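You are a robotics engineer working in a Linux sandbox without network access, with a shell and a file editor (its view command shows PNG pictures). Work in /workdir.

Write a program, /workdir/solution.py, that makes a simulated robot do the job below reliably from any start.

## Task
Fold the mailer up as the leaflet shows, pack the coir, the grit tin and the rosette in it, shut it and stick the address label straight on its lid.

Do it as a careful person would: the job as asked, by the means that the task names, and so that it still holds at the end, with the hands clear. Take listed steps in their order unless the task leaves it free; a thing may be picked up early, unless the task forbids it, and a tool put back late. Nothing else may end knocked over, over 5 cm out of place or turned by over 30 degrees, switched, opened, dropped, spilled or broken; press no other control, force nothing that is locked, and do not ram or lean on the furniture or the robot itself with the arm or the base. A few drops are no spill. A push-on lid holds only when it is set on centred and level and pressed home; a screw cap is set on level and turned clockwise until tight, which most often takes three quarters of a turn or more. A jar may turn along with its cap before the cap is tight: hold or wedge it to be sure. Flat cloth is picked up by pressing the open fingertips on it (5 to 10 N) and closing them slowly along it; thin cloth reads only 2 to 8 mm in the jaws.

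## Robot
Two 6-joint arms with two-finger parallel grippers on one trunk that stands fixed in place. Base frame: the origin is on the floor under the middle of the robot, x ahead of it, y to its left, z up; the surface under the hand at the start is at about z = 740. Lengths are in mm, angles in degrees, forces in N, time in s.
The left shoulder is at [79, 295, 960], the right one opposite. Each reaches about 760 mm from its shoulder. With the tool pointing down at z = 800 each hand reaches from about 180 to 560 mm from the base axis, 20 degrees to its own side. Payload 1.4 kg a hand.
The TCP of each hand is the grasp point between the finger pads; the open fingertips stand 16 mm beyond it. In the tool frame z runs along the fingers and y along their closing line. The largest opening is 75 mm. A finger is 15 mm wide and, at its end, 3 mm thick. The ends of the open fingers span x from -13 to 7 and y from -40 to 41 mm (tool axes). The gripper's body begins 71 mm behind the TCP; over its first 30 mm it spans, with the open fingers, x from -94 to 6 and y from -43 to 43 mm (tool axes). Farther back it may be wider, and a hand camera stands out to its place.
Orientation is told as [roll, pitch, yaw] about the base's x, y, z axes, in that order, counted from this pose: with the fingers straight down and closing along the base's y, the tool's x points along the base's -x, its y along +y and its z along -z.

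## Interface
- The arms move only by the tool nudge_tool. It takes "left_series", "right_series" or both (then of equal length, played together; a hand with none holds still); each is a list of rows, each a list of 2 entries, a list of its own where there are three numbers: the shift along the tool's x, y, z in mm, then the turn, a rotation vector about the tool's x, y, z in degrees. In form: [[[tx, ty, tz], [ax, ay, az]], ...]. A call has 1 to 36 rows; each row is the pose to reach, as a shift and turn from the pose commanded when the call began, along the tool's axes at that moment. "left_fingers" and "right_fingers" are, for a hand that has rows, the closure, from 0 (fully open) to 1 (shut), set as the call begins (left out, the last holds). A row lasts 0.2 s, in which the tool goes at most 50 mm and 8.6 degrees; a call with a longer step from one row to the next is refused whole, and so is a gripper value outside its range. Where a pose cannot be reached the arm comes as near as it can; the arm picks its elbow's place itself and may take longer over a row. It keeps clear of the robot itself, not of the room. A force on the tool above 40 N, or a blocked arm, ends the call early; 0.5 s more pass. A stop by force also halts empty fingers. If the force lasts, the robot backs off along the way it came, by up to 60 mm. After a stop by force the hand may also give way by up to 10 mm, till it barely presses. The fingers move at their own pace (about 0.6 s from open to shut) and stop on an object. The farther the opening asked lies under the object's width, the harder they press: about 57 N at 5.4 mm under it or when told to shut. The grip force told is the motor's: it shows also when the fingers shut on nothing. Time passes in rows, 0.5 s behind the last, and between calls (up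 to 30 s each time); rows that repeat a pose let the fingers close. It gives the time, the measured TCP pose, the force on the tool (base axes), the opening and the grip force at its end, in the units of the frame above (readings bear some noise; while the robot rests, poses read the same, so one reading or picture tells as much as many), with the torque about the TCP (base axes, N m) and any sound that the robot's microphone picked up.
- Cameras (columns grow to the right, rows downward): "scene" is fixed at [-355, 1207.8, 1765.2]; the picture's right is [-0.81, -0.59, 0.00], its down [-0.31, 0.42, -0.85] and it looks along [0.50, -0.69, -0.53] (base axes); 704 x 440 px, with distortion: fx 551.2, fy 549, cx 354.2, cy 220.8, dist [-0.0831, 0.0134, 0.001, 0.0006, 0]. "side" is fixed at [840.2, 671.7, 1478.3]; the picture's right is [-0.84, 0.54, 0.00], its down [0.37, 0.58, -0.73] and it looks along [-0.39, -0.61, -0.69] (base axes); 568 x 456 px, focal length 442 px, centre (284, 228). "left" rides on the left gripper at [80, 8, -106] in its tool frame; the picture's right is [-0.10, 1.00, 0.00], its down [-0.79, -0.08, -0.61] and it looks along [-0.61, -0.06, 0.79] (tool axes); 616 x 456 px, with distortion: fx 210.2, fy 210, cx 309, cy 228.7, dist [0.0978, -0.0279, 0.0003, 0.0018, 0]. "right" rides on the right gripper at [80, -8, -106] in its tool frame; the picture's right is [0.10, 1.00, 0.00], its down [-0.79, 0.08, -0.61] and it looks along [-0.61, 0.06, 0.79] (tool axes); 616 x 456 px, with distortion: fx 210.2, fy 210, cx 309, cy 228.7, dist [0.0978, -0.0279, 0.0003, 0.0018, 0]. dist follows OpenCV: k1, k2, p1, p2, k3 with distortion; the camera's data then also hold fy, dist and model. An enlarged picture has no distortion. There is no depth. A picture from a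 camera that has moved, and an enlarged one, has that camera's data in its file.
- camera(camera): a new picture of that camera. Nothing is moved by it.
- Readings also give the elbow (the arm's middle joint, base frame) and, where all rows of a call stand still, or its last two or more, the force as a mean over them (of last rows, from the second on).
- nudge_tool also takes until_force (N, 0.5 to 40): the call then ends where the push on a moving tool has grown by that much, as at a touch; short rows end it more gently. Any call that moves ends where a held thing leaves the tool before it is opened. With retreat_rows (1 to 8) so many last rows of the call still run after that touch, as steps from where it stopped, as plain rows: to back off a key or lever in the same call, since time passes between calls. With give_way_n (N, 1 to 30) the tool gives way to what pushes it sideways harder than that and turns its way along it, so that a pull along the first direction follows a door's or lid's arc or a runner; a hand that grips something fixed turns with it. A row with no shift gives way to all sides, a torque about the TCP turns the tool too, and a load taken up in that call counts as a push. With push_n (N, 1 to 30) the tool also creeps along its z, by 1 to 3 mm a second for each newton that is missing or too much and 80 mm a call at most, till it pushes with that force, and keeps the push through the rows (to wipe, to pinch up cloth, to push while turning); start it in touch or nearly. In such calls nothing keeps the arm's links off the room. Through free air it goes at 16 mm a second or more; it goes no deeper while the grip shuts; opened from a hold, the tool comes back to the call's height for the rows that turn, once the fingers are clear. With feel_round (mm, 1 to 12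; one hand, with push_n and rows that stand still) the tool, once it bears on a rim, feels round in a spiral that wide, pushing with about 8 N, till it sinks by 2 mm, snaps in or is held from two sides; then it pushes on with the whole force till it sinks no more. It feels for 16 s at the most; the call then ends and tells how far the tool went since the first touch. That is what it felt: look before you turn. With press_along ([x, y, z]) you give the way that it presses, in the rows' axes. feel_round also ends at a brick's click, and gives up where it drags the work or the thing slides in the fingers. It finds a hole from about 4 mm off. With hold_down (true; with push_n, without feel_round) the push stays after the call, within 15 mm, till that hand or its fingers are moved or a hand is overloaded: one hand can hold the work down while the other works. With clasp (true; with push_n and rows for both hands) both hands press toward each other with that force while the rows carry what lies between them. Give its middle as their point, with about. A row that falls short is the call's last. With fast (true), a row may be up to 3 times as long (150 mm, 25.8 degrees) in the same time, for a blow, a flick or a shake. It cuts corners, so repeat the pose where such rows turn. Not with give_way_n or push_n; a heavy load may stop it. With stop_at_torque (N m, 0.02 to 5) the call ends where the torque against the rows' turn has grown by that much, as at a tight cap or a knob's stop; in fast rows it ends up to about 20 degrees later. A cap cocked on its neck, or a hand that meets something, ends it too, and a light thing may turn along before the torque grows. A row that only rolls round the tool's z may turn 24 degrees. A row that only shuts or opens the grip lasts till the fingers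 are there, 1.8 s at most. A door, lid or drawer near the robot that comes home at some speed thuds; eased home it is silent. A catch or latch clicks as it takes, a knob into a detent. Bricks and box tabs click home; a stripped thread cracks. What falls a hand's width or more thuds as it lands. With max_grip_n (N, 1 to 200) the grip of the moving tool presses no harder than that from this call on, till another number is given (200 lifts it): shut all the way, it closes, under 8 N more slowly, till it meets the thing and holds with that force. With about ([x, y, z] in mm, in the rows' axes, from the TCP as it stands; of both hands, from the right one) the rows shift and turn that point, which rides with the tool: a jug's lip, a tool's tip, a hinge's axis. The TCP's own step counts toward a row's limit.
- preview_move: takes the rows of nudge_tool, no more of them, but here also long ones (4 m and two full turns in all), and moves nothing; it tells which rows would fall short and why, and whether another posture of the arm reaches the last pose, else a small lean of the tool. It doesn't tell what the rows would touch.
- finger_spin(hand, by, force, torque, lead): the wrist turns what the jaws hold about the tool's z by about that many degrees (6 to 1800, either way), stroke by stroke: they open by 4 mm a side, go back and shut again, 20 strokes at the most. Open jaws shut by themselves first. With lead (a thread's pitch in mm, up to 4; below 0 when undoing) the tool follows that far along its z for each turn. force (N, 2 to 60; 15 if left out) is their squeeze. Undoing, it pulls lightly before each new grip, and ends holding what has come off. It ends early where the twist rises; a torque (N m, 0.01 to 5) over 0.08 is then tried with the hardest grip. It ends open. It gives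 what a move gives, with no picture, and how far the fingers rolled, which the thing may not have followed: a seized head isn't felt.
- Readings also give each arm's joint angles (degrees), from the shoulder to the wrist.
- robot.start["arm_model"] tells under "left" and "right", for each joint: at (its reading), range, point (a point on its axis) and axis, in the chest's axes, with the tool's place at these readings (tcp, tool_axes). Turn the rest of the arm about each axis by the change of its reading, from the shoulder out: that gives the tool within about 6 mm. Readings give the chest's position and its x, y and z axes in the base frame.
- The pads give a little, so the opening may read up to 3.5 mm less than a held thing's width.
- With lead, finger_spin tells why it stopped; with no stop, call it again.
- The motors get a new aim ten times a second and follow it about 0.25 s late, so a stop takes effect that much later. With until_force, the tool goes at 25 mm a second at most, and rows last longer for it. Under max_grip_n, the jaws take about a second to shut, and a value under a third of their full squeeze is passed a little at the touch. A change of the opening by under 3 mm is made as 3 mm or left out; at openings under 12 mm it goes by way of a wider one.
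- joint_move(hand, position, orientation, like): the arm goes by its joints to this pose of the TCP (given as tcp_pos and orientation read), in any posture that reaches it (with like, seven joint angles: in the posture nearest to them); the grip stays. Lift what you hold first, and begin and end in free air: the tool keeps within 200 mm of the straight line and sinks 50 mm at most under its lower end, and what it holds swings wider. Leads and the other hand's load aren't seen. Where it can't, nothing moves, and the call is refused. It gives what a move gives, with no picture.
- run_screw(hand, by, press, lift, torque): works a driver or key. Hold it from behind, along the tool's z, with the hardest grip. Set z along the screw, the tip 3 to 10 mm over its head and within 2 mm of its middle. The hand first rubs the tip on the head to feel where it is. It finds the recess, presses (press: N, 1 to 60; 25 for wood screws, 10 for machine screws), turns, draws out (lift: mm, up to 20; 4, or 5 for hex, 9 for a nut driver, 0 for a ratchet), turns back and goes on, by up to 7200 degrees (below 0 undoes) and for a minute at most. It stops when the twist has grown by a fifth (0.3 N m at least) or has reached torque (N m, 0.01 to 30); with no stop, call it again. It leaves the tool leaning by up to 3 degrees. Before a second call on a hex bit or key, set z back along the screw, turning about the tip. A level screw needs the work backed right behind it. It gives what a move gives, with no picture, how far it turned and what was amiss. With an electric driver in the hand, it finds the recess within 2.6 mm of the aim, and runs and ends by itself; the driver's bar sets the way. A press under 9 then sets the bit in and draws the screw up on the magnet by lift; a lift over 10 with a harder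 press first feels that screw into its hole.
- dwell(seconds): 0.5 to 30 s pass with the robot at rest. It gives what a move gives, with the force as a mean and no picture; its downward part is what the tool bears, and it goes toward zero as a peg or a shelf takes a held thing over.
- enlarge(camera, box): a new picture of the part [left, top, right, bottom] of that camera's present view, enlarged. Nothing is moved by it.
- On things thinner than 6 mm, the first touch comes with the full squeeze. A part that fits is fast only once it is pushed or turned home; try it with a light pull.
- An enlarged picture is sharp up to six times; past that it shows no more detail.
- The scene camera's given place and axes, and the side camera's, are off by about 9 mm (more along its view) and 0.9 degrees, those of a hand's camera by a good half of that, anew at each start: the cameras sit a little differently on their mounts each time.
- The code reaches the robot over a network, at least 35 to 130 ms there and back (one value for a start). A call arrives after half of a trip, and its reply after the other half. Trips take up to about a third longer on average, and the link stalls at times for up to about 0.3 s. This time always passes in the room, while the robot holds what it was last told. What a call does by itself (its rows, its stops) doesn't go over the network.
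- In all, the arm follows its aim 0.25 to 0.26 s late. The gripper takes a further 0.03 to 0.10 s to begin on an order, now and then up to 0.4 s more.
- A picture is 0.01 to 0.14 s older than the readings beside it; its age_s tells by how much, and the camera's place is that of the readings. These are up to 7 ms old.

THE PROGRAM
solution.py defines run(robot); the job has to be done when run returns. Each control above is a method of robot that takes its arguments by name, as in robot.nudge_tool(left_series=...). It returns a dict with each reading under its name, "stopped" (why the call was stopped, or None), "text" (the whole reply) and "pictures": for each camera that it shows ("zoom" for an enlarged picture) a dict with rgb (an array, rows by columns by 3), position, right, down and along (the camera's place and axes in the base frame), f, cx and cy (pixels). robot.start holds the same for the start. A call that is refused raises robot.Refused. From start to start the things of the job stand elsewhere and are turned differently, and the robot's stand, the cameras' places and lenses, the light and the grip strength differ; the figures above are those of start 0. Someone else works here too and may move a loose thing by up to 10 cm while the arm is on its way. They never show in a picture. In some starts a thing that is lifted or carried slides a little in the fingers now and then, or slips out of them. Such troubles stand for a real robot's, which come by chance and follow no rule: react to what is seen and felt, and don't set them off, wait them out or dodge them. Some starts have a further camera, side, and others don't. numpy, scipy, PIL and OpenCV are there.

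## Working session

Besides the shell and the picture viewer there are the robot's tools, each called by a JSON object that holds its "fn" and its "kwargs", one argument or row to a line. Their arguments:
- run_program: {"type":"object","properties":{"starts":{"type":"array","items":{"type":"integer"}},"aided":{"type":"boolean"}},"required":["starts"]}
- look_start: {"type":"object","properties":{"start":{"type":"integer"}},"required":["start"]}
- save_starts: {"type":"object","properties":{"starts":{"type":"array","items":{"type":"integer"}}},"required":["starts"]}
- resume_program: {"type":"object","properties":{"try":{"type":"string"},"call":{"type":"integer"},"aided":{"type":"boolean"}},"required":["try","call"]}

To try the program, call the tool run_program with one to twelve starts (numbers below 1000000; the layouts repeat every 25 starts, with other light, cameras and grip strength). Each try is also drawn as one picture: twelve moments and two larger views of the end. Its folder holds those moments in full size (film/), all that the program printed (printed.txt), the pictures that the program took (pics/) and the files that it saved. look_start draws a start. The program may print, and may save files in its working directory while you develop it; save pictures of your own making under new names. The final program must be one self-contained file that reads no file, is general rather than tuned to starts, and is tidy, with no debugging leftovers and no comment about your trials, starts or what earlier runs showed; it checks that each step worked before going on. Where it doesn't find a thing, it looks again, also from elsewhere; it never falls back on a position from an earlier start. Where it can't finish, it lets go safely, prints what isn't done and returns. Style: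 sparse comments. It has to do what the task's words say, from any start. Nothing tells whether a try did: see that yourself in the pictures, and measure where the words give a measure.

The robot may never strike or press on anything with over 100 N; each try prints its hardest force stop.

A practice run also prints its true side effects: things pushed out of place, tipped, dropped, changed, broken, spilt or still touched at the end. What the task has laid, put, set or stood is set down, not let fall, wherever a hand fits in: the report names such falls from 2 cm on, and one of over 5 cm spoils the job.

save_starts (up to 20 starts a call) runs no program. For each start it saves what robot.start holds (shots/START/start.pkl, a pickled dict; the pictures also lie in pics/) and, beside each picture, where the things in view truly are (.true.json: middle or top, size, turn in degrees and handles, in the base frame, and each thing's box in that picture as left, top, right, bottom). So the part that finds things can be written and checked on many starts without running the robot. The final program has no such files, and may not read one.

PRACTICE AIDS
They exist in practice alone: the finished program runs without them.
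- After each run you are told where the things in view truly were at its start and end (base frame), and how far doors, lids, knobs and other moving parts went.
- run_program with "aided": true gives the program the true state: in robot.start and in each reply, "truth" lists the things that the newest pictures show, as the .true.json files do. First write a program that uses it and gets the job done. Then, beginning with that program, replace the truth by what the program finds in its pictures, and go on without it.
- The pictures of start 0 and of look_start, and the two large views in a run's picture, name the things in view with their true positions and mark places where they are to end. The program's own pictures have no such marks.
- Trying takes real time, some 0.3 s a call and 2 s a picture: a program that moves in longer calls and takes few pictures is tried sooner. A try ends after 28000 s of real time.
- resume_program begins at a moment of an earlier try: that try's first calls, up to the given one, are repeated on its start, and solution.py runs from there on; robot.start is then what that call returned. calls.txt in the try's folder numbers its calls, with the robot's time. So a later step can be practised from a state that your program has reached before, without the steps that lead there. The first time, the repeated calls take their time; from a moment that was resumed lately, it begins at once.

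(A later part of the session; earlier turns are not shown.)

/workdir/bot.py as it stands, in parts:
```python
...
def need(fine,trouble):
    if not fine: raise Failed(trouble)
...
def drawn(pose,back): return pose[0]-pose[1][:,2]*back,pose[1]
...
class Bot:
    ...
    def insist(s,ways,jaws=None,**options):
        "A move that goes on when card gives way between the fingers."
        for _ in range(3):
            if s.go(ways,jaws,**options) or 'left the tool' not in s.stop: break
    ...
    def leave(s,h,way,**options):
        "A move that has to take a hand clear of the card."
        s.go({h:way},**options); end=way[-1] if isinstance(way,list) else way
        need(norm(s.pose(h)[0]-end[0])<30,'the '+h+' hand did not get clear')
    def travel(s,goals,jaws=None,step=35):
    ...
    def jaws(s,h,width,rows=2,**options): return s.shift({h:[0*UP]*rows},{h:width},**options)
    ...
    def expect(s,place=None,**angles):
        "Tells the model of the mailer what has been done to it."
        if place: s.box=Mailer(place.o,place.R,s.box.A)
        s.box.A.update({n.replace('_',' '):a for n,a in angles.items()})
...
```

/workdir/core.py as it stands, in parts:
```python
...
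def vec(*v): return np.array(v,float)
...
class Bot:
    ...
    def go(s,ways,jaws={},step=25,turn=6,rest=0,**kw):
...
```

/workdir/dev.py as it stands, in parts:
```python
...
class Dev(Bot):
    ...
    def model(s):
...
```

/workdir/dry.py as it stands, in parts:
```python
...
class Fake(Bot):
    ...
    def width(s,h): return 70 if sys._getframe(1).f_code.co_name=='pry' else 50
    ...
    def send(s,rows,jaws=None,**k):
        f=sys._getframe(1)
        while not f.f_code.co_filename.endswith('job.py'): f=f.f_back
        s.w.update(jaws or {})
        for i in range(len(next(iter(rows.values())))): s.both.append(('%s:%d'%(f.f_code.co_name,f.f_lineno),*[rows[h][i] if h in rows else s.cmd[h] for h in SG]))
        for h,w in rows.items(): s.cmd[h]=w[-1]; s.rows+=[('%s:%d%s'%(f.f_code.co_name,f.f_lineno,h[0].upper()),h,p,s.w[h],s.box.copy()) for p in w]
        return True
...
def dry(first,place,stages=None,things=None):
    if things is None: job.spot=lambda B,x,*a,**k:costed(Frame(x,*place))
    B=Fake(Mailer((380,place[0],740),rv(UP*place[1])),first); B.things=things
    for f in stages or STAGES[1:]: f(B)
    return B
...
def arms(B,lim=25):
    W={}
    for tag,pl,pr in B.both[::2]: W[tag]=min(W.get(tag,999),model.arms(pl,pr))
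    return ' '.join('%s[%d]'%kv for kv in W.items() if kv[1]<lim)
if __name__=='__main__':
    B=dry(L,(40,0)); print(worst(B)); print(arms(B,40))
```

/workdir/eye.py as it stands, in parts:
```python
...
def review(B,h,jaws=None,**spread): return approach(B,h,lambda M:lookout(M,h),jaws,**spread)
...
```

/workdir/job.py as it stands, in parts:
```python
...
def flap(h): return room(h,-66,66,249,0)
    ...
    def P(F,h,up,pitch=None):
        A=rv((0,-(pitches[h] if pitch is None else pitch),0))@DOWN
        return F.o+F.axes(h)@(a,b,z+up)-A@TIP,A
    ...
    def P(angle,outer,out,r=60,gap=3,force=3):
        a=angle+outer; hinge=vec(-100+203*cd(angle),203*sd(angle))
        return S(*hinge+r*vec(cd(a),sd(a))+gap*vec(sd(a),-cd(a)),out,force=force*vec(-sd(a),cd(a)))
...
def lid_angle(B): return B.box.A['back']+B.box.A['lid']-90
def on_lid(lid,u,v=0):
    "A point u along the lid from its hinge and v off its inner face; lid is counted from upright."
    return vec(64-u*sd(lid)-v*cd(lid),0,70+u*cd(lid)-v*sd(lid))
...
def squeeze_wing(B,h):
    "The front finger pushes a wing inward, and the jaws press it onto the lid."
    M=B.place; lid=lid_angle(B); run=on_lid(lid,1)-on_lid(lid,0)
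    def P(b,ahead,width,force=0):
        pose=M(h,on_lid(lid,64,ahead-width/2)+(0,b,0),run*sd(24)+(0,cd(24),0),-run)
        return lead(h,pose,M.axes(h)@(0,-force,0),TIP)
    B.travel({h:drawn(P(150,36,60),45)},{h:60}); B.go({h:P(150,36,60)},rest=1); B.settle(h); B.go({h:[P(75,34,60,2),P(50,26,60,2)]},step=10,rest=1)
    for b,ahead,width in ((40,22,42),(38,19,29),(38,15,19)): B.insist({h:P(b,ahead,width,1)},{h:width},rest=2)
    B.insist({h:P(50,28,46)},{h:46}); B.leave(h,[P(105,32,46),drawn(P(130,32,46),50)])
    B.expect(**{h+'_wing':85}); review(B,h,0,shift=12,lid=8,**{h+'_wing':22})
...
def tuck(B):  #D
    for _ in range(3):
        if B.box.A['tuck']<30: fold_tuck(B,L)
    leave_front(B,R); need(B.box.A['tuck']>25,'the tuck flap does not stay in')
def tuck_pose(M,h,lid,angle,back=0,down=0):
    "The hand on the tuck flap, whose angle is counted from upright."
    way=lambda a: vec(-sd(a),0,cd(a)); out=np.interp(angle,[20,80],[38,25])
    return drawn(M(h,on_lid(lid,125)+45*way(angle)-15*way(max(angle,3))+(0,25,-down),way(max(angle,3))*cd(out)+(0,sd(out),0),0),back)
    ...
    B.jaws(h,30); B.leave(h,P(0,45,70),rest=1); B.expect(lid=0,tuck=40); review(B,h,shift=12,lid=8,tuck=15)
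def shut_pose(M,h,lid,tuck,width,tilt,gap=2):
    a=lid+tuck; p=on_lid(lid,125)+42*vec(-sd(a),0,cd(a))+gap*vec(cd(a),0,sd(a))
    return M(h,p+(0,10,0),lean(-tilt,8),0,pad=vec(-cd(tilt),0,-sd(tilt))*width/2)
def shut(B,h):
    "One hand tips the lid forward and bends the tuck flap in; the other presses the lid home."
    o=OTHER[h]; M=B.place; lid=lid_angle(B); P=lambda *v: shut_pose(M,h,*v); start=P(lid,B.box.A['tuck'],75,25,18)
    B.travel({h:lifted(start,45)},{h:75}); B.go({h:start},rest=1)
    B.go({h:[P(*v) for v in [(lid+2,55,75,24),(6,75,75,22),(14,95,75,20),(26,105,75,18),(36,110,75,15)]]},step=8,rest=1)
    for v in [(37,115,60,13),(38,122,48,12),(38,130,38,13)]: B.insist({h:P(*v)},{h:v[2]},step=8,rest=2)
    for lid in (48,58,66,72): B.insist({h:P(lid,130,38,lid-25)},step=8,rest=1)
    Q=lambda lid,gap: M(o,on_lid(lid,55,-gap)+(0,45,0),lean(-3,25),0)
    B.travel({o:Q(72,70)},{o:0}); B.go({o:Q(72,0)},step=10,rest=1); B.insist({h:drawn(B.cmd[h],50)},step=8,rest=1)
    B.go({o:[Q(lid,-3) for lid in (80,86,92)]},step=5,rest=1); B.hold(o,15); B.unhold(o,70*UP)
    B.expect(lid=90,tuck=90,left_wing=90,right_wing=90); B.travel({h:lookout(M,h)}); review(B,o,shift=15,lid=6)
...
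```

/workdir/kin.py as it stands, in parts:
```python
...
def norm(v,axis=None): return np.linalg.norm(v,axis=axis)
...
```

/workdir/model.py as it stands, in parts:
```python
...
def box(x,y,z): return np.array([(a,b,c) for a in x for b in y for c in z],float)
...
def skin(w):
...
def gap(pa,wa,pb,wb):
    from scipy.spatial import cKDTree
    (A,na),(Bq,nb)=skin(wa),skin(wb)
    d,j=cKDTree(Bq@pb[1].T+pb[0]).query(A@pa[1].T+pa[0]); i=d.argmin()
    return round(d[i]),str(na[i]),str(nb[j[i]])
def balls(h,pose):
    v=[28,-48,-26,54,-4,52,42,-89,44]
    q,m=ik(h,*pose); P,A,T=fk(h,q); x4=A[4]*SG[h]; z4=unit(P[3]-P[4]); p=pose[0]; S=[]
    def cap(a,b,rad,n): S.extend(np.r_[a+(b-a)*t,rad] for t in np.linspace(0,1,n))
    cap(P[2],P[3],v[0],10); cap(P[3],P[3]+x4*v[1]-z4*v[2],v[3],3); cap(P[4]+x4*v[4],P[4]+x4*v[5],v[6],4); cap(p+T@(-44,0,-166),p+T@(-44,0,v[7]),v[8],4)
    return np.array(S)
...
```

```bash
cd /workdir && python3 - <<'E'
s=open('job.py').read()
s=s.replace("B.go({h:[P(75,34,60,2),P(50,26,60,2)]},step=10,rest=1)","B.go({h:[P(75,34,60,2),P(54,26,60,2)]},step=10,rest=1)")
s=s.replace("((40,22,42),(38,19,29),(38,15,19))","((49,22,42),(48,19,29),(48,15,19))").replace("B.insist({h:P(50,28,46)},{h:46})","B.insist({h:P(56,28,46)},{h:46})")
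open('job.py','w').write(s)
E
python3 hits.py squeeze_wing,fold_tuck skip=ear,base,wing,outer,inner,top lid=-12; python3 dry.py; cat model.py | head -70
```

```text
squeeze_wing:289R tuck/bod 2 @79,52,134
squeeze_wing:290R tuck/bod -3 @71,47,135; lid/tip 1 @70,47,135; lid/fin 0 @70,47,135; lid/roo 0 @70,47,135; tuck/fin -0 @70,47,135; tuck/roo -1 @70,47,135
squeeze_wing:291R tuck/bod 5 @71,56,134
squeeze_wing:289L tuck/roo 6 @68,65,136; tuck/bod 2 @73,51,136
squeeze_wing:290L lid/tip -4 @64,47,135; lid/fin -11 @64,47,135; lid/roo -0 @65,47,135; tuck/fin -11 @64,47,135; tuck/roo -6 @64,47,135; tuck/bod -2 @65,47,135
squeeze_wing:291L lid/tip 2 @63,80,134; lid/fin 2 @63,80,134
fold_tuck:311L tuck/tip 3 @79,54,261; tuck/fin 3 @81,25,224
fold_ear:148L -3far fold_ear:148R 1far squeeze_wing:289L 3J6 fold_tuck:312L 3J4
turn_wing:280[30] fold_tuck:312[16] fold_tuck:313[32] shut:325[36]
from core import *
from scipy.spatial import ConvexHull
# flat outlines (a,b) for the left half; name: parent, hinge point, hinge axis, polygon
def sym(P): return P+[(a,-b) for a,b in P[::-1]]
PARTS={
 'base':(None,None,None,sym([(-64,103),(64,103)])),
 'front':('base',(-64,0),(0,1,0),sym([(-133.5,100),(-64,100)])),
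 'back':('base',(64,0),(0,-1,0),sym([(64,100),(133,100)])),
 'lid':('back',(133,0),(0,-1,0),sym([(133,93),(258,93)])),
 'tuck':('lid',(258,0),(0,-1,0),sym([(258,87),(300,87),(312,83),(318,75),(320,64)]))}
for s,k in ((1,'L'),(-1,'R')):
    m=lambda P:[(a,s*b) for a,b in P]
    PARTS.update({
    'fe'+k:('front',(0,s*100),(s,0,0),m([(-67,100),(-67,157),(-71,161),(-116,161),(-128.5,136),(-131,100)])),
    'be'+k:('back',(0,s*100),(s,0,0),m([(67,100),(67,157),(71,161),(116,161),(128.5,136),(131,100)])),
    'wing'+k:('lid',(0,s*93),(s,0,0),m([(136,93),(136,100),(143,118),(160,137),(188,154),(230,154),(251,93)])),
    'outer'+k:('base',(0,s*103),(s,0,0),m([(-67,103),(67,103),(67,172),(-67,172)])),
    'top'+k:('outer'+k,(0,s*172),(s,0,0),m([(-63,172),(63,172),(63,179),(-63,179)])),
    'inner'+k:('top'+k,(0,s*179),(s,0,0),m([(-62,179),(62,179),(58.5,247),(-58.5,247)]))})
def place(name,A):
    par,p,ax,_=PARTS[name]
    if par is None: return np.eye(3),vec(0,0,1.5)
    Rp,tp=place(par,A); Rk=rv(vec(*ax)*A.get(name,A.get(name[:-1],0))); p=vec(*p,0)
    return Rp@Rk,tp+Rp@(p-Rk@p)
_g={}
def grid(name):
    if name not in _g:
        P=np.array(PARTS[name][3],np.float32); lo,hi=P.min(0),P.max(0)
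        G=[(a,b) for a in np.arange(lo[0],hi[0],4) for b in np.arange(lo[1],hi[1],4) if cv2.pointPolygonTest(P,(float(a),float(b)),False)>0]
        for u,v in zip(P,np.roll(P,1,0)): G+=list(np.linspace(u,v,int(np.linalg.norm(u-v)/2)+2))
        _g[name]=np.c_[np.array(G),np.zeros(len(G))]
    return _g[name]
def cloud(name,A): Rk,t=place(name,A); return grid(name)@Rk.T+t
def box(x,y,z): return np.array([(a,b,c) for a in x for b in y for c in z],float)
def pieces(w):
    y=w/2; out={}
    for s,k in ((1,'+'),(-1,'-')):
        a=[(7,0,16),(7,2.5,16),(-5,0,16),(-5,2.5,16),(7,0,-10),(7,7.5,-10),(-26,0,-10),(-26,7.5,-10)]
        b=[(7,0,-10),(7,7.5,-10),(-26,0,-10),(-26,7.5,-10),(7,0,-52),(7,24,-52),(-52,16,-33),(-52,0,-33),(-72,0,-52),(-72,24,-52)]
        out['tip'+k]=(np.array(a,float)+(0,y,0))*(1,s,1); out['fin'+k]=(np.array(b,float)+(0,y,0))*(1,s,1)
        out['root'+k]=(box((-98,7),(0,24),(-62,-52))+(0,y,0))*(1,s,1)
    out['body']=box((-97,5),(-42,42),(-87,-62)); out['cam']=box((70,100),(-23,23),(-125,-95)); out['stalk']=box((-14,85),(-8,8),(-150,-120))
    out['neck']=box((-74,-14),(-30,30),(-200,-87)); out['motor']=box((-110,-14),(-30,30),(-200,-140))
    return out
_h={}
def clear(pose,w,A,M,names=None,lim=12):
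    if w not in _h: _h[w]={k:ConvexHull(P).equations for k,P in pieces(w).items()}
    p,T=pose; res=[]
    for n in names or PARTS:
        X=(cloud(n,A)@M.R.T+M.o-p)@T
        d={k:(X@E[:,:3].T+E[:,3]).max(1).min()-1.5 for k,E in _h[w].items()}
        res+=[(v,n,k) for k,v in d.items() if v<lim]
    return sorted(res)
def report(tag,h,pose,w,A,M,lim=12):
    q,m=ik(h,*pose); X=np.concatenate(list(pieces(w).values()))@pose[1].T+pose[0]; Y=(X-M.o)@M.axes(h)
    low=X[X[:,2]<850]; l75=Y[Y[:,2]<80]
    seen=set(); c=['ARM/%s %.0f'%(n,v) for v,n in wrist(h,pose,A,M) if v<lim+8][:1]
    for v,n,k in clear(pose,w,A,M,lim=lim):
        if (n,k[:3]) not in seen: seen.add((n,k[:3])); c.append('%s/%s %.0f'%(n,k,v))
    print(tag,'m%.0f'%m,q.round().astype(int),'z%.0f x%.0f b%.0f'%(Y[:,2].min(),low[:,0].min() if len(low) else 999,l75[:,1].max() if len(l75) else 0),' '.join(c))
_s={}
def skin(w):
    if w not in _s:
        out={}
        for k,P in pieces(w).items():
            H=ConvexHull(P); G=[]
            for a,b,c in P[H.simplices]:
                n=int(max(np.linalg.norm(b-a),np.linalg.norm(c-a))/9)+1
                G+=[a+(b-a)*i/n+(c-a)*j/n for i in range(n+1) for j in range(n+1-i)]
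            out[k]=np.unique(np.round(G),axis=0)
```

{"fn": "resume_program", "kwargs": {
  "try": "147_start13",
  "call": 347,
  "aided": true
}}

```text
start 13: the program ran to its end; ended at 783 s after 94 calls; force stops 0; side effects: none; picture: runs/152_start13/film.png
truly, at the start (base frame, mm): mailer middle [409.0, 68.0, 741.0], turned -92.0 degrees; coir middle [368.0, 440.0, 760.0], turned 103.0 degrees; mailer inside top [413.0, 68.0, 743.0], turned -92.0 degrees; grit tin middle [451.0, 459.0, 760.0], turned 103.0 degrees; rosette middle [533.0, 477.0, 766.0], turned 103.0 degrees; address label middle [503.0, -289.0, 815.0], turned -79.0 degrees; label feeder middle [539.0, -282.0, 777.0], turned -79.0 degrees; mailer right inner wall middle [403.0, -145.0, 741.0], turned to 0.0 degrees (shut 90.0, open 0.0); goods board middle [451.0, 459.0, 744.0], turned 103.0 degrees; mailer right wall top middle [404.0, -107.0, 741.0], turned to 0.0 degrees (shut 90.0, open 0.0); mailer right front ear middle [308.0, -58.0, 741.0], turned to -0.0 degrees (shut 90.0, open 0.0); mailer right outer wall middle [405.0, -70.0, 741.0], turned to 0.0 degrees (shut 90.0, open 0.0); mailer right back ear middle [502.0, -63.0, 741.0], turned to 0.0 degrees (shut 90.0, open 0.0); mailer left inner wall middle [415.0, 281.0, 741.0], turned to 0.0 degrees (shut 90.0, open 0.0)
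truly, at the end (base frame, mm): mailer middle [432.0, 32.0, 741.0], turned -94.0 degrees; coir middle [421.0, -14.0, 754.0], turned -94.0 degrees; mailer inside top [436.0, 32.0, 743.0], turned -94.0 degrees; grit tin middle [423.0, 50.0, 754.0], turned 26.0 degrees; rosette middle [429.0, 98.0, 760.0], turned 90.0 degrees; address label middle [503.0, -289.0, 815.0], turned -79.0 degrees; mailer right lid wing middle [420.0, -60.0, 823.0], turned to 88.4 degrees (shut 90.0, open 0.0); mailer right wall top middle [424.0, -68.0, 811.0], turned to 85.3 degrees (shut 90.0, open 0.0); mailer left lid wing middle [435.0, 125.0, 823.0], turned to 88.4 degrees (shut 90.0, open 0.0); mailer left wall top middle [440.0, 132.0, 811.0], turned to 85.6 degrees (shut 90.0, open 0.0); mailer right outer wall middle [424.0, -71.0, 776.0], turned to 89.6 degrees (shut 90.0, open 0.0); mailer right inner wall middle [424.0, -64.0, 777.0], turned to 94.0 degrees (shut 90.0, open 0.0); mailer left outer wall middle [440.0, 135.0, 776.0], turned to 89.6 degrees (shut 90.0, open 0.0); mailer tuck flap middle [359.0, 38.0, 879.0], turned to 33.1 degrees (shut 90.0, open 0.0); mailer lid middle [442.0, 31.0, 845.0], turned to 55.7 degrees (shut 90.0, open 0.0); label feeder middle [539.0, -282.0, 777.0], turned -79.0 degrees
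truly, parts that move: mailer right inner wall turns from 90 (shut) to 0 (open) degrees: 0 at the start, 0 to 94 on the way, 94 at the end; mailer right wall top turns from 90 (shut) to 0 (open) degrees: 0 at the start, 0 to 86.2 on the way, 85.3 at the end; mailer right front ear turns from 90 (shut) to 0 (open) degrees: -0 at the start, -0 to 89.6 on the way, 89.6 at the end; mailer right outer wall turns from 90 (shut) to 0 (open) degrees: 0 at the start, 0 to 89.6 on the way, 89.6 at the end; mailer right back ear turns from 90 (shut) to 0 (open) degrees: 0 at the start, 0 to 89.6 on the way, 89.6 at the end; mailer left inner wall turns from 90 (shut) to 0 (open) degrees: 0 at the start, 0 to 93.8 on the way, 93.8 at the end; mailer left wall top turns from 90 (shut) to 0 (open) degrees: 85.5 at the start, 85.5 to 85.6 on the way, 85.6 at the end; mailer lid turns from 90 (shut) to 0 (open) degrees: -17.9 at the start, -17.9 to 87.5 on the way, 55.7 at the end
```

```bash
cd /workdir && ./lg | grep -v "sett\|approach"
```

```text
== fold_flaps /347 t=600
349 hold_front:272 LOOK L q0.48 err 1 0 r-0.3 t0 Lwin=8/1 Ltop=92/86
350 hold_front:272 go L -65 71 44 F 1 0 3 w30
353 hold_front:272 jaws L -64 66 41 F -3 2 2 w2.3 x=375
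355 fold_wing:294 LOOK R q0.44 err -2 1 r-0.4 t0 lid=-18/-18? Ltop=92/86 Rwin=1/0?
356 turn_wing:279 trav R 78 185 165 F -9 -1 0 w43.7
357 turn_wing:279 go R 70 138 127 F -5 1 1 w43.7
358 turn_wing:279 jaws R 73 136 127 F 1 1 3 w2 Rwin=10
359 turn_wing:280 go R 25 118 128 F -1 -1 -1 w2 Rwin=58 x=377
360 turn_wing:281 jaws R 25 118 127 F 2 -2 -2 w30 Rwin=50
361 turn_wing:281 leav R -9 138 165 F 3 -3 0 w30
363 turn_wing:282 LOOK R q0.43 err -1 0 r-0.5 t0 lid=-6/-5 Rwin=48/50
364 squeeze_wing:289 trav R 64 194 152 F 0 -1 2 w59.7
365 squeeze_wing:289 go R 61 154 132 F 7 2 -2 w59.7
368 squeeze_wing:289 go R 68 53 135 F -8 3 1 w59.7 lid=-14 Rwin=137
369 squeeze_wing:290 insi R 66 48 135 F 1 2 1 w41.7 Rwin=146
370 squeeze_wing:290 insi R 64 47 135 F 7 2 -1 w28.9 lid=-10 Rwin=153
371 squeeze_wing:290 insi R 64 48 136 F 6 2 0 w19.1 Rwin=162
372 squeeze_wing:291 insi R 65 56 134 F 5 -2 -3 w46.4 Rwin=142
373 squeeze_wing:291 leav R 63 177 157 F -7 -3 0 w46 Rwin=86
375 squeeze_wing:292 LOOK R q0.42 err -2 1 r-0.7 t0 lid=-13/-11? Rwin=88/86
376 leave_front:275 jaws L -63 66 41 F -4 2 1 w30
377 leave_front:275 shif L -70 100 150 F 1 0 -3 w30
378 leave_front:275 trav L -53 219 168 F -6 0 -3 w30
380 hold_front:272 LOOK R q0.38 err -1 1 r-0.7 t0 Rbe=83/90
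381 hold_front:272 go R -63 65 45 F 0 -1 2 w30
383 hold_front:272 jaws R -66 64 41 F -4 3 2 w2.3 x=381
385 fold_wing:294 LOOK L q0.49 err -1 0 r-0.4 t0 lid=-14/-11 Lwin=5/1
386 turn_wing:279 trav L 77 184 162 F -8 -4 0 w44.1
387 turn_wing:279 go L 70 136 123 F 9 1 -2 w44.1
388 turn_wing:279 jaws L 71 136 123 F 0 0 0 w2 Lwin=6
389 turn_wing:280 go L 27 117 126 F -4 1 -2 w2 Lwin=56
390 turn_wing:281 jaws L 27 115 126 F -4 1 -1 w30 lid=-5 Lwin=49
391 turn_wing:281 leav L -2 137 166 F 4 -2 -1 w30
393 turn_wing:282 LOOK L q0.52 err 0 2 r-0.8 t0 lid=-6/-5 Lwin=48/49
394 squeeze_wing:289 trav L 68 191 150 F -8 -4 0 w59.3
395 squeeze_wing:289 go L 62 149 130 F 6 3 -3 w59.3
398 squeeze_wing:289 go L 67 57 134 F -5 1 1 w59.3 lid=-14 Lwin=132
399 squeeze_wing:290 insi L 64 53 133 F 5 3 -2 w41.7 lid=-10 Lwin=142
400 squeeze_wing:290 insi L 60 52 134 F 7 3 -2 w28.9 lid=-7 Lwin=149 x=384
401 squeeze_wing:290 insi L 61 52 134 F 8 3 -2 w19.1 lid=-4 Lwin=160
402 squeeze_wing:291 insi L 60 59 134 F -5 -2 -1 w46 lid=-9 Lwin=136
403 squeeze_wing:291 leav L 66 177 158 F -6 -3 1 w46 Lwin=86
405 squeeze_wing:292 LOOK L q0.52 err -2 0 r-0.7 t0 lid=-13/-11 Lwin=86/86
== tuck /405 t=709
407 fold_tuck:310 LOOK L q0.50 err -1 0 r-0.7 t0 lid=-14/-11 tuck=2/1?
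408 fold_tuck:311 trav L 96 69 280 F -11 1 -4 w56.6
409 fold_tuck:311 go L 94 24 224 F 7 -1 2 w56.6
410 fold_tuck:311 jaws L 90 24 223 F 4 -1 3 w2 tuck=12
411 fold_tuck:312 go L 31 26 203 F -3 7 15 w2.7 lid=-2 tuck=84 Rtop=86 tilt=3 !! the right forearm leant on something, up to 4 N
412 fold_tuck:312 go L 41 27 221 F -2 -1 0 w2 tuck=46 yaw=-2
413 fold_tuck:313 jaws L 40 25 220 F -1 0 -3 w30 lid=-4 tuck=42 tilt=0
414 fold_tuck:313 leav L 0 62 264 F 3 -3 2 w30
416 fold_tuck:313 LOOK L q0.54 err 0 0 r-0.0 t0 lid=-5/-4 tuck=42/42?
417 leave_front:275 jaws R -66 65 41 F -2 1 1 w30
418 leave_front:275 shif R -76 97 149 F 0 -2 -3 w30
419 leave_front:275 trav R -53 215 168 F 6 -1 1 w30
== shut_box /419 t=740
420 shut:320 trav L 94 5 305 F -7 3 -4 w74.9
421 shut:320 go L 90 10 253 F 7 -7 3 w74.9
422 shut:321 go L -13 16 150 F -5 3 4 w74.9 lid=54 tuck=54 Lwin=88 Rwin=88 x=391
423 shut:322 insi L -22 15 144 F -4 3 3 w60.1 lid=57 tuck=51 x=399 y=41
424 shut:322 insi L -30 15 138 F -4 2 3 w48 lid=59 x=404
425 shut:322 insi L -36 16 134 F 1 -2 4 w38.2 tuck=48 x=408 y=38
426 shut:323 insi L -47 15 119 F 4 -4 0 w38.2 back=91 lid=69
427 shut:323 insi L -57 15 104 F 3 -5 1 w38.2 lid=76 x=414
428 shut:323 insi L -66 15 93 F 0 1 4 w38.2 lid=79 x=419
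429 shut:323 insi L -71 16 84 F -2 1 4 w38.2 lid=83 x=423 y=35
430 shut:325 trav R -5 38 154 F -8 4 -2 w0
431 shut:325 go R -31 38 88 F 1 1 2 w0
432 shut:325 insi L -104 17 118 F 3 -5 -3 w38.2 tuck=42
433 shut:326 go R -32 38 75 F -2 5 21 w0 lid=87 tuck=25
434 shut:326 hold R -32 38 77 F -2 3 11 w0
435 shut:326 hold R -31 39 76 F 0 -1 16 w0
436 shut:326 unho R -30 37 139 F 1 0 -3 w0 lid=60 tuck=33
437 shut:327 trav L -95 223 172 F 0 0 2 w38.2 lid=56
439 shut:327 LOOK R q0.31 err -2 2 r-0.2 t0 lid=92/56 tuck=90/33
441 shut:327 LOOK R q0.30 err -2 -3 r-0.6 t0 lid=93/56 tuck=90/33
== end /441 t=783
441 782.8 s camera
```

View /workdir/runs/152_start13/film.png

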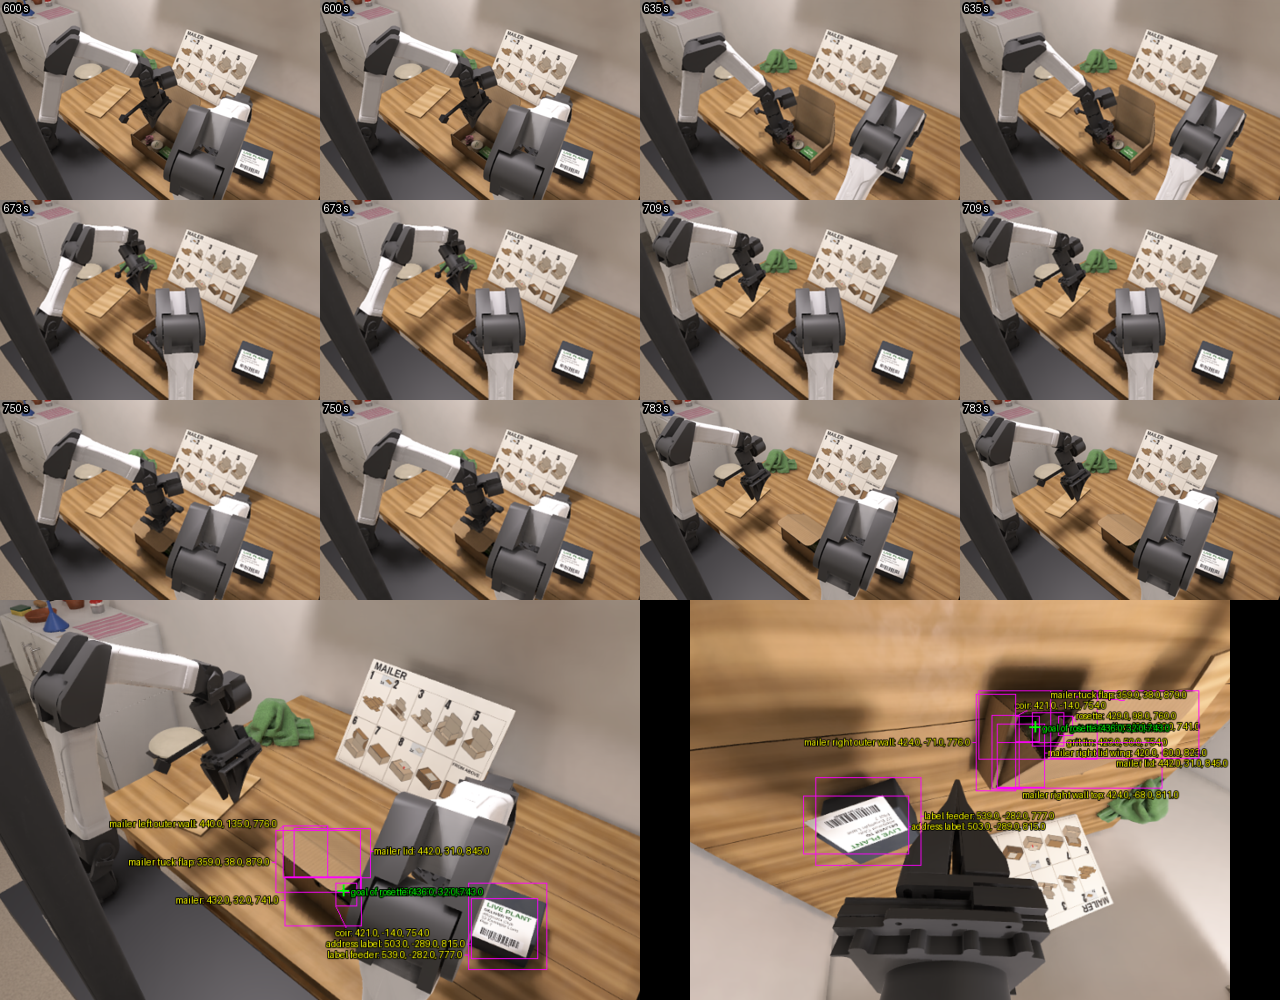

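```bash
cd /workdir && grep -l "^behind" runs/*/log.txt runs/*/printed.txt 2>/dev/null; for f in $(grep -l "^behind" runs/*/log.txt runs/*/printed.txt 2>/dev/null | tail -3); do echo $f; grep -A22 "^behind" $f | cut -c1-150; done
```

```text
runs/079_start15/log.txt
runs/083_start15/log.txt
runs/084_start15/log.txt
runs/085_start15/log.txt
runs/086_start15/log.txt
runs/093_start15/log.txt
runs/094_start15/log.txt
runs/095_start15/log.txt
runs/097_start15/log.txt
runs/099_start15/log.txt
runs/100_start15/log.txt
runs/101_start15/log.txt
runs/103_start15/log.txt
runs/106_start15/log.txt
runs/107_start15/log.txt
runs/108_start15/log.txt
runs/110_start15/log.txt
runs/111_start15/log.txt
runs/112_start15/log.txt
runs/118_start15/log.txt
runs/120_start15/log.txt
runs/112_start15/log.txt
behind l [-10 211 102] F [0 1 2] w0 out=? top=1 inn=16 fe=? be=? fro=88 bac=87 M 1 -1 r0 t0
up l [-14 145 103] F [ 1  1 -1] w0 out=23 top=-1 inn=20 fe=84 be=? fro=? bac=? M 1 -2 r0 t0
open l [-12 130  88] F [0 0 3] w75 out=23 top=-1 inn=20 fe=84 be=77 fro=? bac=? M 1 -2 r0 t0
over l [-13  97  76] F [-1  1  3] w75 out=23 top=-1 inn=20 fe=84 be=77 fro=? bac=? M 1 -2 r0 t0
down l [-13  84  41] F [0 2 3] w75 out=23 top=-1 inn=20 fe=84 be=77 fro=? bac=? M 1 -2 r0 t0
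60 l [-8 80 41] F [ 0  0 -4] w60 out=23 top=-1 inn=? fe=85 be=77 fro=88 bac=? M 1 -2 r0 t0
52 l [-7 80 26] F [-4  1  2] w52 out=23 top=-1 inn=? fe=86 be=77 fro=88 bac=? M 1 -2 r0 t0
46 l [-6 82 11] F [-3  2  2] w46 out=23 top=-1 inn=? fe=86 be=77 fro=88 bac=? M 1 -2 r0 t0
32 l [-8 90  9] F [ 1 -1 -3] w32 out=23 top=-1 inn=? fe=86 be=77 fro=88 bac=? M 1 -2 r0 t0
20 l [-7 98 10] F [ 4 -3 -3] w20 out=23 top=-1 inn=20 fe=84 be=77 fro=? bac=? M 1 -2 r0 t0
0 l [ -8 101  11] F [ 4 -3  0] w2 out=23 top=-1 inn=20 fe=90 be=77 fro=? bac=? M 1 -2 r0 t0
open l [-6 99 11] F [ 3 -3 -2] w36 out=20 top=-1 inn=? fe=84 be=76 fro=88 bac=? M 1 -0 r0 t0
over l [  5 100  84] F [-4  1  1] w0 out=21 top=-1 inn=? fe=84 be=76 fro=? bac=? M -1 0 r0 t0
pressed l [15 98 20] F [ 6  0 20] w0 out=5 top=-1 inn=? fe=77 be=76 fro=? bac=87 M -1 0 r0 t0
off l [  8 102  40] F [ 0  0 -3] w0 out=12 top=-1 inn=20 fe=77 be=76 fro=? bac=? M -1 1 r0 t0
  ALL front 88 | back 87 | lid -4 | left front ear 77 | left back ear 76 | left wing 5 | left outer 12 | left inner 20 | right front ear 90 | right ba
== x /249 t=473
runs/118_start15/log.txt
behind r [ 88 139 134] F [-8  2  0] w0 lid=-4 tuc=? lw=? rw=-1 M 0 0 r0 t0
50 r [ 36 127 138] F [9 2 0] w0 lid=8 tuc=? lw=? rw=19 M -1 -1 r0 t2
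100 r [ 14  90 137] F [ 6  0 -1] w0 lid=0 tuc=? lw=? rw=100 M 1 1 r1 t0
140 r [ 30  63 138] F [-5  6  0] w0 lid=-3 tuc=-1 lw=? rw=132 M 2 1 r1 t0
155 r [ 40  56 137] F [-6  5  0] w0 lid=-4 tuc=-1 lw=? rw=144 M 2 1 r1 t0
168 r [ 51  51 136] F [-6  5  1] w0 lid=-4 tuc=-1 lw=? rw=156 M 2 1 r1 t0
off r [ 29 190 137] F [ 7 -1 -1] w0 lid=? tuc=? lw=? rw=81 M 2 1 r1 t0
held r [-62  57  42] F [-5  6  1] w2 lid=-1 tuc=? lw=? rw=81 M 2 1 r1 t0
behind l [ 86 142 133] F [ 7  2 -1] w0 lid=? tuc=? lw=5 rw=81 M 0 0 r0 t0
50 l [ 32 126 137] F [ 8  4 -1] w0 lid=? tuc=? lw=35 rw=81 M -1 0 r0 t1
100 l [ 13  85 138] F [ 5  3 -1] w0 lid=-0 tuc=? lw=104 rw=? M -1 0 r0 t0
140 l [ 28  58 137] F [2 2 1] w0 lid=-3 tuc=-1 lw=136 rw=? M -1 0 r0 t0
155 l [ 39  51 138] F [-2  2  2] w0 lid=-4 tuc=-1 lw=148 rw=? M -1 0 r0 t0
168 l [ 49  48 138] F [-7  3  0] w0 lid=-4 tuc=-1 lw=158 rw=? M -1 -1 r0 t0
off l [ 23 190 134] F [ 0  0 -1] w0 lid=? tuc=? lw=82 rw=81 M -1 -1 r0 t0
== wings /336 t=625
    #337 left hand out of reach, approached as far as the a..(row 5: joint 4 at its end (1 is at the shoulder); short by 5.0 mm and 1.0 degrees)
    #338 left hand out of reach, approached as far as the a..(row 3: joint 4 at its end (1 is at the shoulder); short by 10.0 mm and 1.0 degrees)
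shut l [ 65  45 225] F [-7  2 -2] w0 lid=-1 tuc=-2 lw=82 rw=80 M 5 -9 r-3 t0
(-15, 60) l [ 71  44 207] F [ 6 -1  0] w0 lid=-1 tuc=-2 lw=82 rw=80 M 4 -9 r-2 t0
    #342 left hand out of reach, approached as far as the a..(row 1: the arm would meet the other arm; short by 4.0 mm and 5.0 degrees)
(-20, 90) l [ 71  44 208] F [ 6 -1  0] w0 lid=-1 tuc=-2 lw=82 rw=80 M 4 -9 r-2 t0
    #343 left hand out of reach, approached as far as the a..(row 1: the arm would meet the other arm; short by 4.0 mm and 6.0 degrees)
(-20, 112) l [ 71  44 208] F [ 6 -1  0] w0 lid=-1 tuc=-2 lw=82 rw=80 M 4 -9 r-2 t0
    #344 left hand out of reach, approached as far as the a..(row 1: the arm would meet the other arm; short by 5.0 mm and 5.0 degrees)
(5, 55) l [ 71  44 208] F [ 4 -1 -1] w0 lid=-1 tuc=-2 lw=82 rw=80 M 4 -8 r-2 t0
off l [-22  87 235] F [ 4 -1  2] w30 lid=? tuc=-2 lw=82 rw=80 M 4 -8 r-2 t0
  ALL front 90 | back 89 | lid -5 | left front ear 90 | left back ear 90 | left wing 82 | left outer 90 | left top 91 | left inner 88 | right front ea
== tuck /347 t=640
runs/120_start15/log.txt
behind l [ 77  13 253] F [-7  6 -5] w74 lid=2 tuc=39 lw=82 rw=80 M 0 0 r0 t0
(3.6, 55) l [ 56  12 235] F [ 7 -6  5] w74 lid=6 tuc=48 lw=82 rw=80 M 0 0 r0 t0
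(6, 75) l [ 46  12 220] F [ 7 -6  6] w74 lid=9 tuc=65 lw=82 rw=80 M 0 0 r0 t0
(14, 95) l [ 29  13 196] F [ 5 -5  5] w74 lid=17 tuc=86 lw=82 rw=80 M 0 0 r0 t0
(26, 105) l [ 12  12 171] F [2 0 4] w74 lid=25 tuc=101 lw=83 rw=82 M 0 0 r0 t0
(36, 110) l [  0  13 151] F [0 1 5] w74 lid=25 tuc=107 lw=83 rw=82 M 1 -0 r0 t0
(37, 115) l [  0  13 145] F [-3  2  4] w60 lid=24 tuc=113 lw=82 rw=81 M 1 -0 r0 t0
(38, 122) l [  2  13 143] F [-3  2  6] w48 lid=25 tuc=123 lw=83 rw=82 M -2 0 r0 t0
(38, 130) l [  5  10 140] F [ 4 -2  7] w38 lid=26 tuc=135 lw=84 rw=82 M -4 -1 r0 t0
48 l [-12  11 123] F [ 4 -5  3] w38 lid=41 tuc=134 lw=88 rw=88 M -4 -1 r0 t0
58 l [-22  12 107] F [ 2 -3  1] w38 lid=54 tuc=132 lw=88 rw=88 M -4 -1 r0 t0
66 l [-28  12  95] F [-1  1  6] w38 lid=62 tuc=132 lw=89 rw=88 M -5 -1 r0 t0
72 l [-28  11  85] F [-1  0  6] w38 lid=69 tuc=132 lw=89 rw=89 M -4 -1 r0 t0
    #368 stopped in row 9 (left hand): the held thing left the tool; the commanded pose is now the measured one
held r [15 44 90] F [0 2 2] w0 lid=75 tuc=115 lw=89 rw=89 M 6 2 r-4 t0
out l [-66  14 113] F [ 3 -5 -2] w38 lid=74 tuc=101 lw=89 rw=89 M 6 2 r-4 t0
80 r [12 44 76] F [10 -4  2] w0 lid=90 tuc=90 lw=? rw=89 M 6 2 r-4 t0
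86 r [12 44 74] F [ 7 -2  7] w0 lid=91 tuc=89 lw=? rw=89 M 6 2 r-4 t0
92 r [12 44 72] F [-8  7  9] w0 lid=91 tuc=89 lw=? rw=89 M 6 2 r-4 t0
pressed r [12 45 72] F [ 3  0 17] w0 lid=91 tuc=89 lw=? rw=89 M 6 2 r-4 t0
free r [ 11  44 132] F [-1  1 -3] w0 lid=91 tuc=89 lw=? rw=89 M 6 2 r-4 t0
later r [ 12  43 134] F [ 0  0 -2] w0 lid=91 tuc=89 lw=? rw=89 M 6 2 r-4 t0
  ALL front 89 | back 91 | lid 91 | tuck 89 | left front ear 90 | left back ear 90 | left wing 89 | left outer 90 | left top 91 | left inner 88 | righ
```

```bash
cd /workdir && python3 - <<'E'
s=open('job.py').read()
a=s.index("def tuck_pose"); b=s.index("def shut_pose")
s=s[:a]+'''def tuck_pose(M,h,lid,angle,tilt,width=0,r=30):
    "The far fingertip on the tuck flap. The flap's angle and the hand's tilt are counted from upright."
    way=lambda a: vec(-sd(a),0,cd(a)); out=np.interp(tilt,[20,70],[38,30])
    return M(h,on_lid(lid,125)+r*way(angle)+(0,35,0),way(tilt)*cd(out)+(0,sd(out),0),0,pad=way(tilt-90)*(width/2+1e-3))
def fold_tuck(B,h):
    "Turns the tuck flap forward between the fingers, then pushes it on with one of them."
    M=review(B,h,56,lid=8,tuck=8); lid=lid_angle(B); now=lid+B.box.A['tuck']; P=lambda *v: tuck_pose(M,h,*v); start=P(lid,now,np.clip(now,3,60))
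    B.travel({h:drawn(start,70)}); B.go({h:start},rest=1); B.jaws(h,0); need(B.width(h)>1,'the tuck flap was missed')
    B.go({h:[P(-4,a,a) for a in (25,50,72) if a>now or a>60]},step=12,turn=5,rest=1)
    for v in ((-4,80,66,10,36),(-2,95,58,22,40),(0,115,55,30,40),(3,135,55,30,40),(6,160,55,30,40)): B.insist({h:P(*v)},{h:v[3]},step=8,rest=1)
    B.leave(h,[P(0,110,55,30,45),P(0,90,55,30,62),drawn(P(0,80,55,30,62),40)],step=12); B.expect(lid=0,tuck=75); review(B,h,shift=12,lid=8,tuck=22)
'''+s[b:]
s=s.replace("if B.box.A['tuck']<30: fold_tuck(B,L)","if B.box.A['tuck']<62: fold_tuck(B,L)").replace("need(B.box.A['tuck']>25","need(B.box.A['tuck']>55")
open('job.py','w').write(s)
E
python3 hits.py fold_tuck skip=ear,base,tuck lid=0; python3 dry.py; sed -n 70,92p model.py
```

```text
fold_ear:148L -3far fold_ear:148R 1far squeeze_wing:289L 3J6
turn_wing:280[30] fold_tuck:313[30] fold_tuck:314[32] fold_tuck:315[38] shut:327[36]
            out[k]=np.unique(np.round(G),axis=0)
        _s[w]=(np.concatenate(list(out.values())),np.concatenate([[k]*len(v) for k,v in out.items()]))
    return _s[w]
def gap(pa,wa,pb,wb):
    from scipy.spatial import cKDTree
    (A,na),(Bq,nb)=skin(wa),skin(wb)
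    d,j=cKDTree(Bq@pb[1].T+pb[0]).query(A@pa[1].T+pa[0]); i=d.argmin()
    return round(d[i]),str(na[i]),str(nb[j[i]])
def balls(h,pose):
    v=[28,-48,-26,54,-4,52,42,-89,44]
    q,m=ik(h,*pose); P,A,T=fk(h,q); x4=A[4]*SG[h]; z4=unit(P[3]-P[4]); p=pose[0]; S=[]
    def cap(a,b,rad,n): S.extend(np.r_[a+(b-a)*t,rad] for t in np.linspace(0,1,n))
    cap(P[2],P[3],v[0],10); cap(P[3],P[3]+x4*v[1]-z4*v[2],v[3],3); cap(P[4]+x4*v[4],P[4]+x4*v[5],v[6],4); cap(p+T@(-44,0,-166),p+T@(-44,0,v[7]),v[8],4)
    return np.array(S)
def arms(pl,pr):
    A,Bq=balls(L,pl),balls(R,pr)
    return round((np.linalg.norm(A[:,None,:3]-Bq[:,:3],axis=-1)-A[:,3:]-Bq[:,3]).min())
def wrist(h,pose,A,M,names=('lid','tuck','wingL','wingR')):
    S=balls(h,pose)[:17]; out=[]
    for n in names:
        X=cloud(n,A)@M.R.T+M.o
        out.append(((np.linalg.norm(X[:,None]-S[:,:3],axis=-1)-S[:,3]+6).min(),n))
    return sorted(out)
```

```bash
cd /workdir && cat >> model.py <<'E'
def hands(pl,wl,pr,wr):
    "gap between one hand's skin and the other's skin or arm"
    wl,wr=(10*round(w/10) for w in (wl,wr)); out=gap(pl,wl,pr,wr)[0]
    for h,p,w,q in ((R,pl,wl,pr),(L,pr,wr,pl)):
        X=skin(w)[0][::2]@p[1].T+p[0]; S=balls(h,q)[:17]; out=min(out,round((np.linalg.norm(X[:,None]-S[:,:3],axis=-1)-S[:,3]+6).min()))
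    return out
E
python3 - <<'E'
s=open('/workdir/dry.py').read()
s=s.replace("*[rows[h][i] if h in rows else s.cmd[h] for h in SG]))","*[rows[h][i] if h in rows else s.cmd[h] for h in SG],dict(s.w)))")
s=s.replace("for tag,pl,pr in B.both[::2]: W[tag]","for tag,pl,pr,w in B.both[::2]: W[tag]")
s=s.replace("if __name__","""def hands(B,lim=25):
    W={}
    for tag,pl,pr,w in B.both[::2]:
        if norm(pl[0]-pr[0])<330: W[tag]=min(W.get(tag,999),model.hands(pl,w[L],pr,w[R]))
    return ' '.join('%s[%d]'%kv for kv in W.items() if kv[1]<lim)
if __name__""").replace("print(arms(B,40))","print(arms(B,40)); print(hands(B,35))")
open('/workdir/dry.py','w').write(s)
E
python3 dry.py
```

```text
fold_ear:148L -3far fold_ear:148R 1far squeeze_wing:289L 3J6
turn_wing:280[30] fold_tuck:313[30] fold_tuck:314[32] fold_tuck:315[38] shut:327[36]
fold_ear:149[1] fold_ear:150[5] turn_wing:280[24] fold_tuck:313[8] fold_tuck:314[4] fold_tuck:315[9] shut:327[17] shut:328[20] shut:329[1]
```

```bash
cd /workdir && python3 - <<'E'
s=open('/workdir/model.py').read()
a=s.index("def hands(")
s=s[:a]+'''def hands(pl,wl,pr,wr):
    "gap between one hand's skin and the other's skin or arm"
    wl,wr=(10*round(w/10) for w in (wl,wr)); g=gap(pl,wl,pr,wr); out=g[0],g[1]+'/'+g[2]
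    for h,p,w,q in ((R,pl,wl,pr),(L,pr,wr,pl)):
        X=skin(w)[0][::2]@p[1].T+p[0]; S=balls(h,q)[:17]; d=np.linalg.norm(X[:,None]-S[:,:3],axis=-1)-S[:,3]+6; i,j=np.unravel_index(d.argmin(),d.shape)
        out=min(out,(round(d.min()),'%s/%sarm%d'%(skin(w)[1][::2][i],h[0],j)))
    return out
'''
open('/workdir/model.py','w').write(s)
s=open('/workdir/dry.py').read()
s=s.replace("W[tag]=min(W.get(tag,999),model.hands(pl,w[L],pr,w[R]))\n    return ' '.join('%s[%d]'%kv for kv in W.items() if kv[1]<lim)","W[tag]=min(W.get(tag,(999,)),model.hands(pl,w[L],pr,w[R]))\n    return ' '.join('%s[%d %s]'%(k,*v) for k,v in W.items() if v[0]<lim)")
open('/workdir/dry.py','w').write(s)
E
python3 dry.py; sed -n 146,150p job.py; sed -n 309,316p job.py
```

```text
fold_ear:148L -3far fold_ear:148R 1far squeeze_wing:289L 3J6
turn_wing:280[30] fold_tuck:313[30] fold_tuck:314[32] fold_tuck:315[38] shut:327[36]
fold_ear:149[1 cam/root-] fold_ear:150[5 cam/root-] turn_wing:280[24 motor/rarm16] fold_tuck:313[8 root-/motor] fold_tuck:314[4 root-/body] fold_tuck:315[9 root-/body] shut:327[17 fin+/body] shut:328[20 tip+/body] shut:329[1 body/body]
    P=lambda *v,**k: ear_pose(M,h,end,B.box.A[wall],*v,**k)
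    behind=[M(h,(45,205,112),lean(-14,32),245),P(start,28,beyond=45,up=25),P(start,28,beyond=42),P(start,28,beyond=4)] if end>0 else [P(0,24,beyond=10,up=75),P(0,24,beyond=8)]
    B.travel({h:behind[0]},{h:0}); B.go({h:behind[1:]},rest=1)
    B.go({h:[P(a,4,2) for a in (start,start/2,0,30,60,90,120,140,160)]+[P(176,4,5)]},step=8,rest=2)
    B.go({h:[P(140),P(110),P(100,up=25),P(100,up=70)]},step=15,rest=1)
def fold_tuck(B,h):
    "Turns the tuck flap forward between the fingers, then pushes it on with one of them."
    M=review(B,h,56,lid=8,tuck=8); lid=lid_angle(B); now=lid+B.box.A['tuck']; P=lambda *v: tuck_pose(M,h,*v); start=P(lid,now,np.clip(now,3,60))
    B.travel({h:drawn(start,70)}); B.go({h:start},rest=1); B.jaws(h,0); need(B.width(h)>1,'the tuck flap was missed')
    B.go({h:[P(-4,a,a) for a in (25,50,72) if a>now or a>60]},step=12,turn=5,rest=1)
    for v in ((-4,80,66,10,36),(-2,95,58,22,40),(0,115,55,30,40),(3,135,55,30,40),(6,160,55,30,40)): B.insist({h:P(*v)},{h:v[3]},step=8,rest=1)
    B.leave(h,[P(0,110,55,30,45),P(0,90,55,30,62),drawn(P(0,80,55,30,62),40)],step=12); B.expect(lid=0,tuck=75); review(B,h,shift=12,lid=8,tuck=22)
def shut_pose(M,h,lid,tuck,width,tilt,gap=2):
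```

```bash
cd /workdir && cp job.py job_bak.py && for v in "55 38,30" "55 38,22" "62 38,26" "55 38,40"; do set -- $v; sed -e "s/r\*way(angle)+(0,35,0)/r*way(angle)+(0,$1,0)/" -e "s/\[20,70\],\[38,30\]/[20,70],[$2]/" job_bak.py > job.py; echo "== $v"; python3 hits.py fold_tuck skip=ear,base,tuck lid=0;  python3 dry.py | tr ' ' '\n' | paste -sd' ' | grep -o "fold_tuck[^]]*\]" | paste -sd' '; done; cp job_bak.py job.py
```

```text
== 55 38,30
fold_tuck:313[28 root-/motor] fold_tuck:314[23 root-/body] fold_tuck:315[25 root-/body]
== 55 38,22
fold_tuck:313[34] fold_tuck:314[38] fold_tuck:313[14 root-/motor] fold_tuck:314[11 root-/body] fold_tuck:315[15 root-/body]
== 62 38,26
fold_tuck:313[28 root-/motor] fold_tuck:314[23 root-/body] fold_tuck:315[26 root-/body]
== 55 38,40
fold_tuck:314L Lwin/fin 6 @29,55,144
```

```bash
cd /workdir && sed -i -e "s/r\*way(angle)+(0,35,0)/r*way(angle)+(0,55,0)/" -e "s/\[20,70\],\[38,30\]/[20,70],[38,33]/" job.py && python3 - <<'E'
s=open('/workdir/job.py').read()
s=s.replace("""    B.go({h:[P(-4,a,a) for a in (25,50,72) if a>now or a>60]}""","""    B.go({h:[P(-4,a,a) for a in (25,50,72) if a>now or a>60]}""")
s=s.replace("""    B.go({h:[P(*v) for v in [(lid+2,55,75,24),(6,75,75,22),(14,95,75,20),(26,105,75,18),(36,110,75,15)]]},step=8,rest=1)
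""","""    for v in [(lid+4,B.box.A['tuck']+8,75,22),(14,95,75,20),(26,105,75,18),(36,110,75,15)]: B.go({h:P(*v)},step=8,rest=1)
""")
open('/workdir/job.py','w').write(s)
E
python3 dry.py
```

```text
fold_ear:148L -3far fold_ear:148R 1far squeeze_wing:289L 3J6
turn_wing:280[30] shut:327[36]
fold_ear:149[1 cam/root-] fold_ear:150[5 cam/root-] turn_wing:280[24 motor/rarm16] fold_tuck:313[34 root-/motor] fold_tuck:314[27 root-/body] fold_tuck:315[30 root-/body] shut:327[17 fin+/body] shut:328[20 tip+/body] shut:329[1 root+/body]
```

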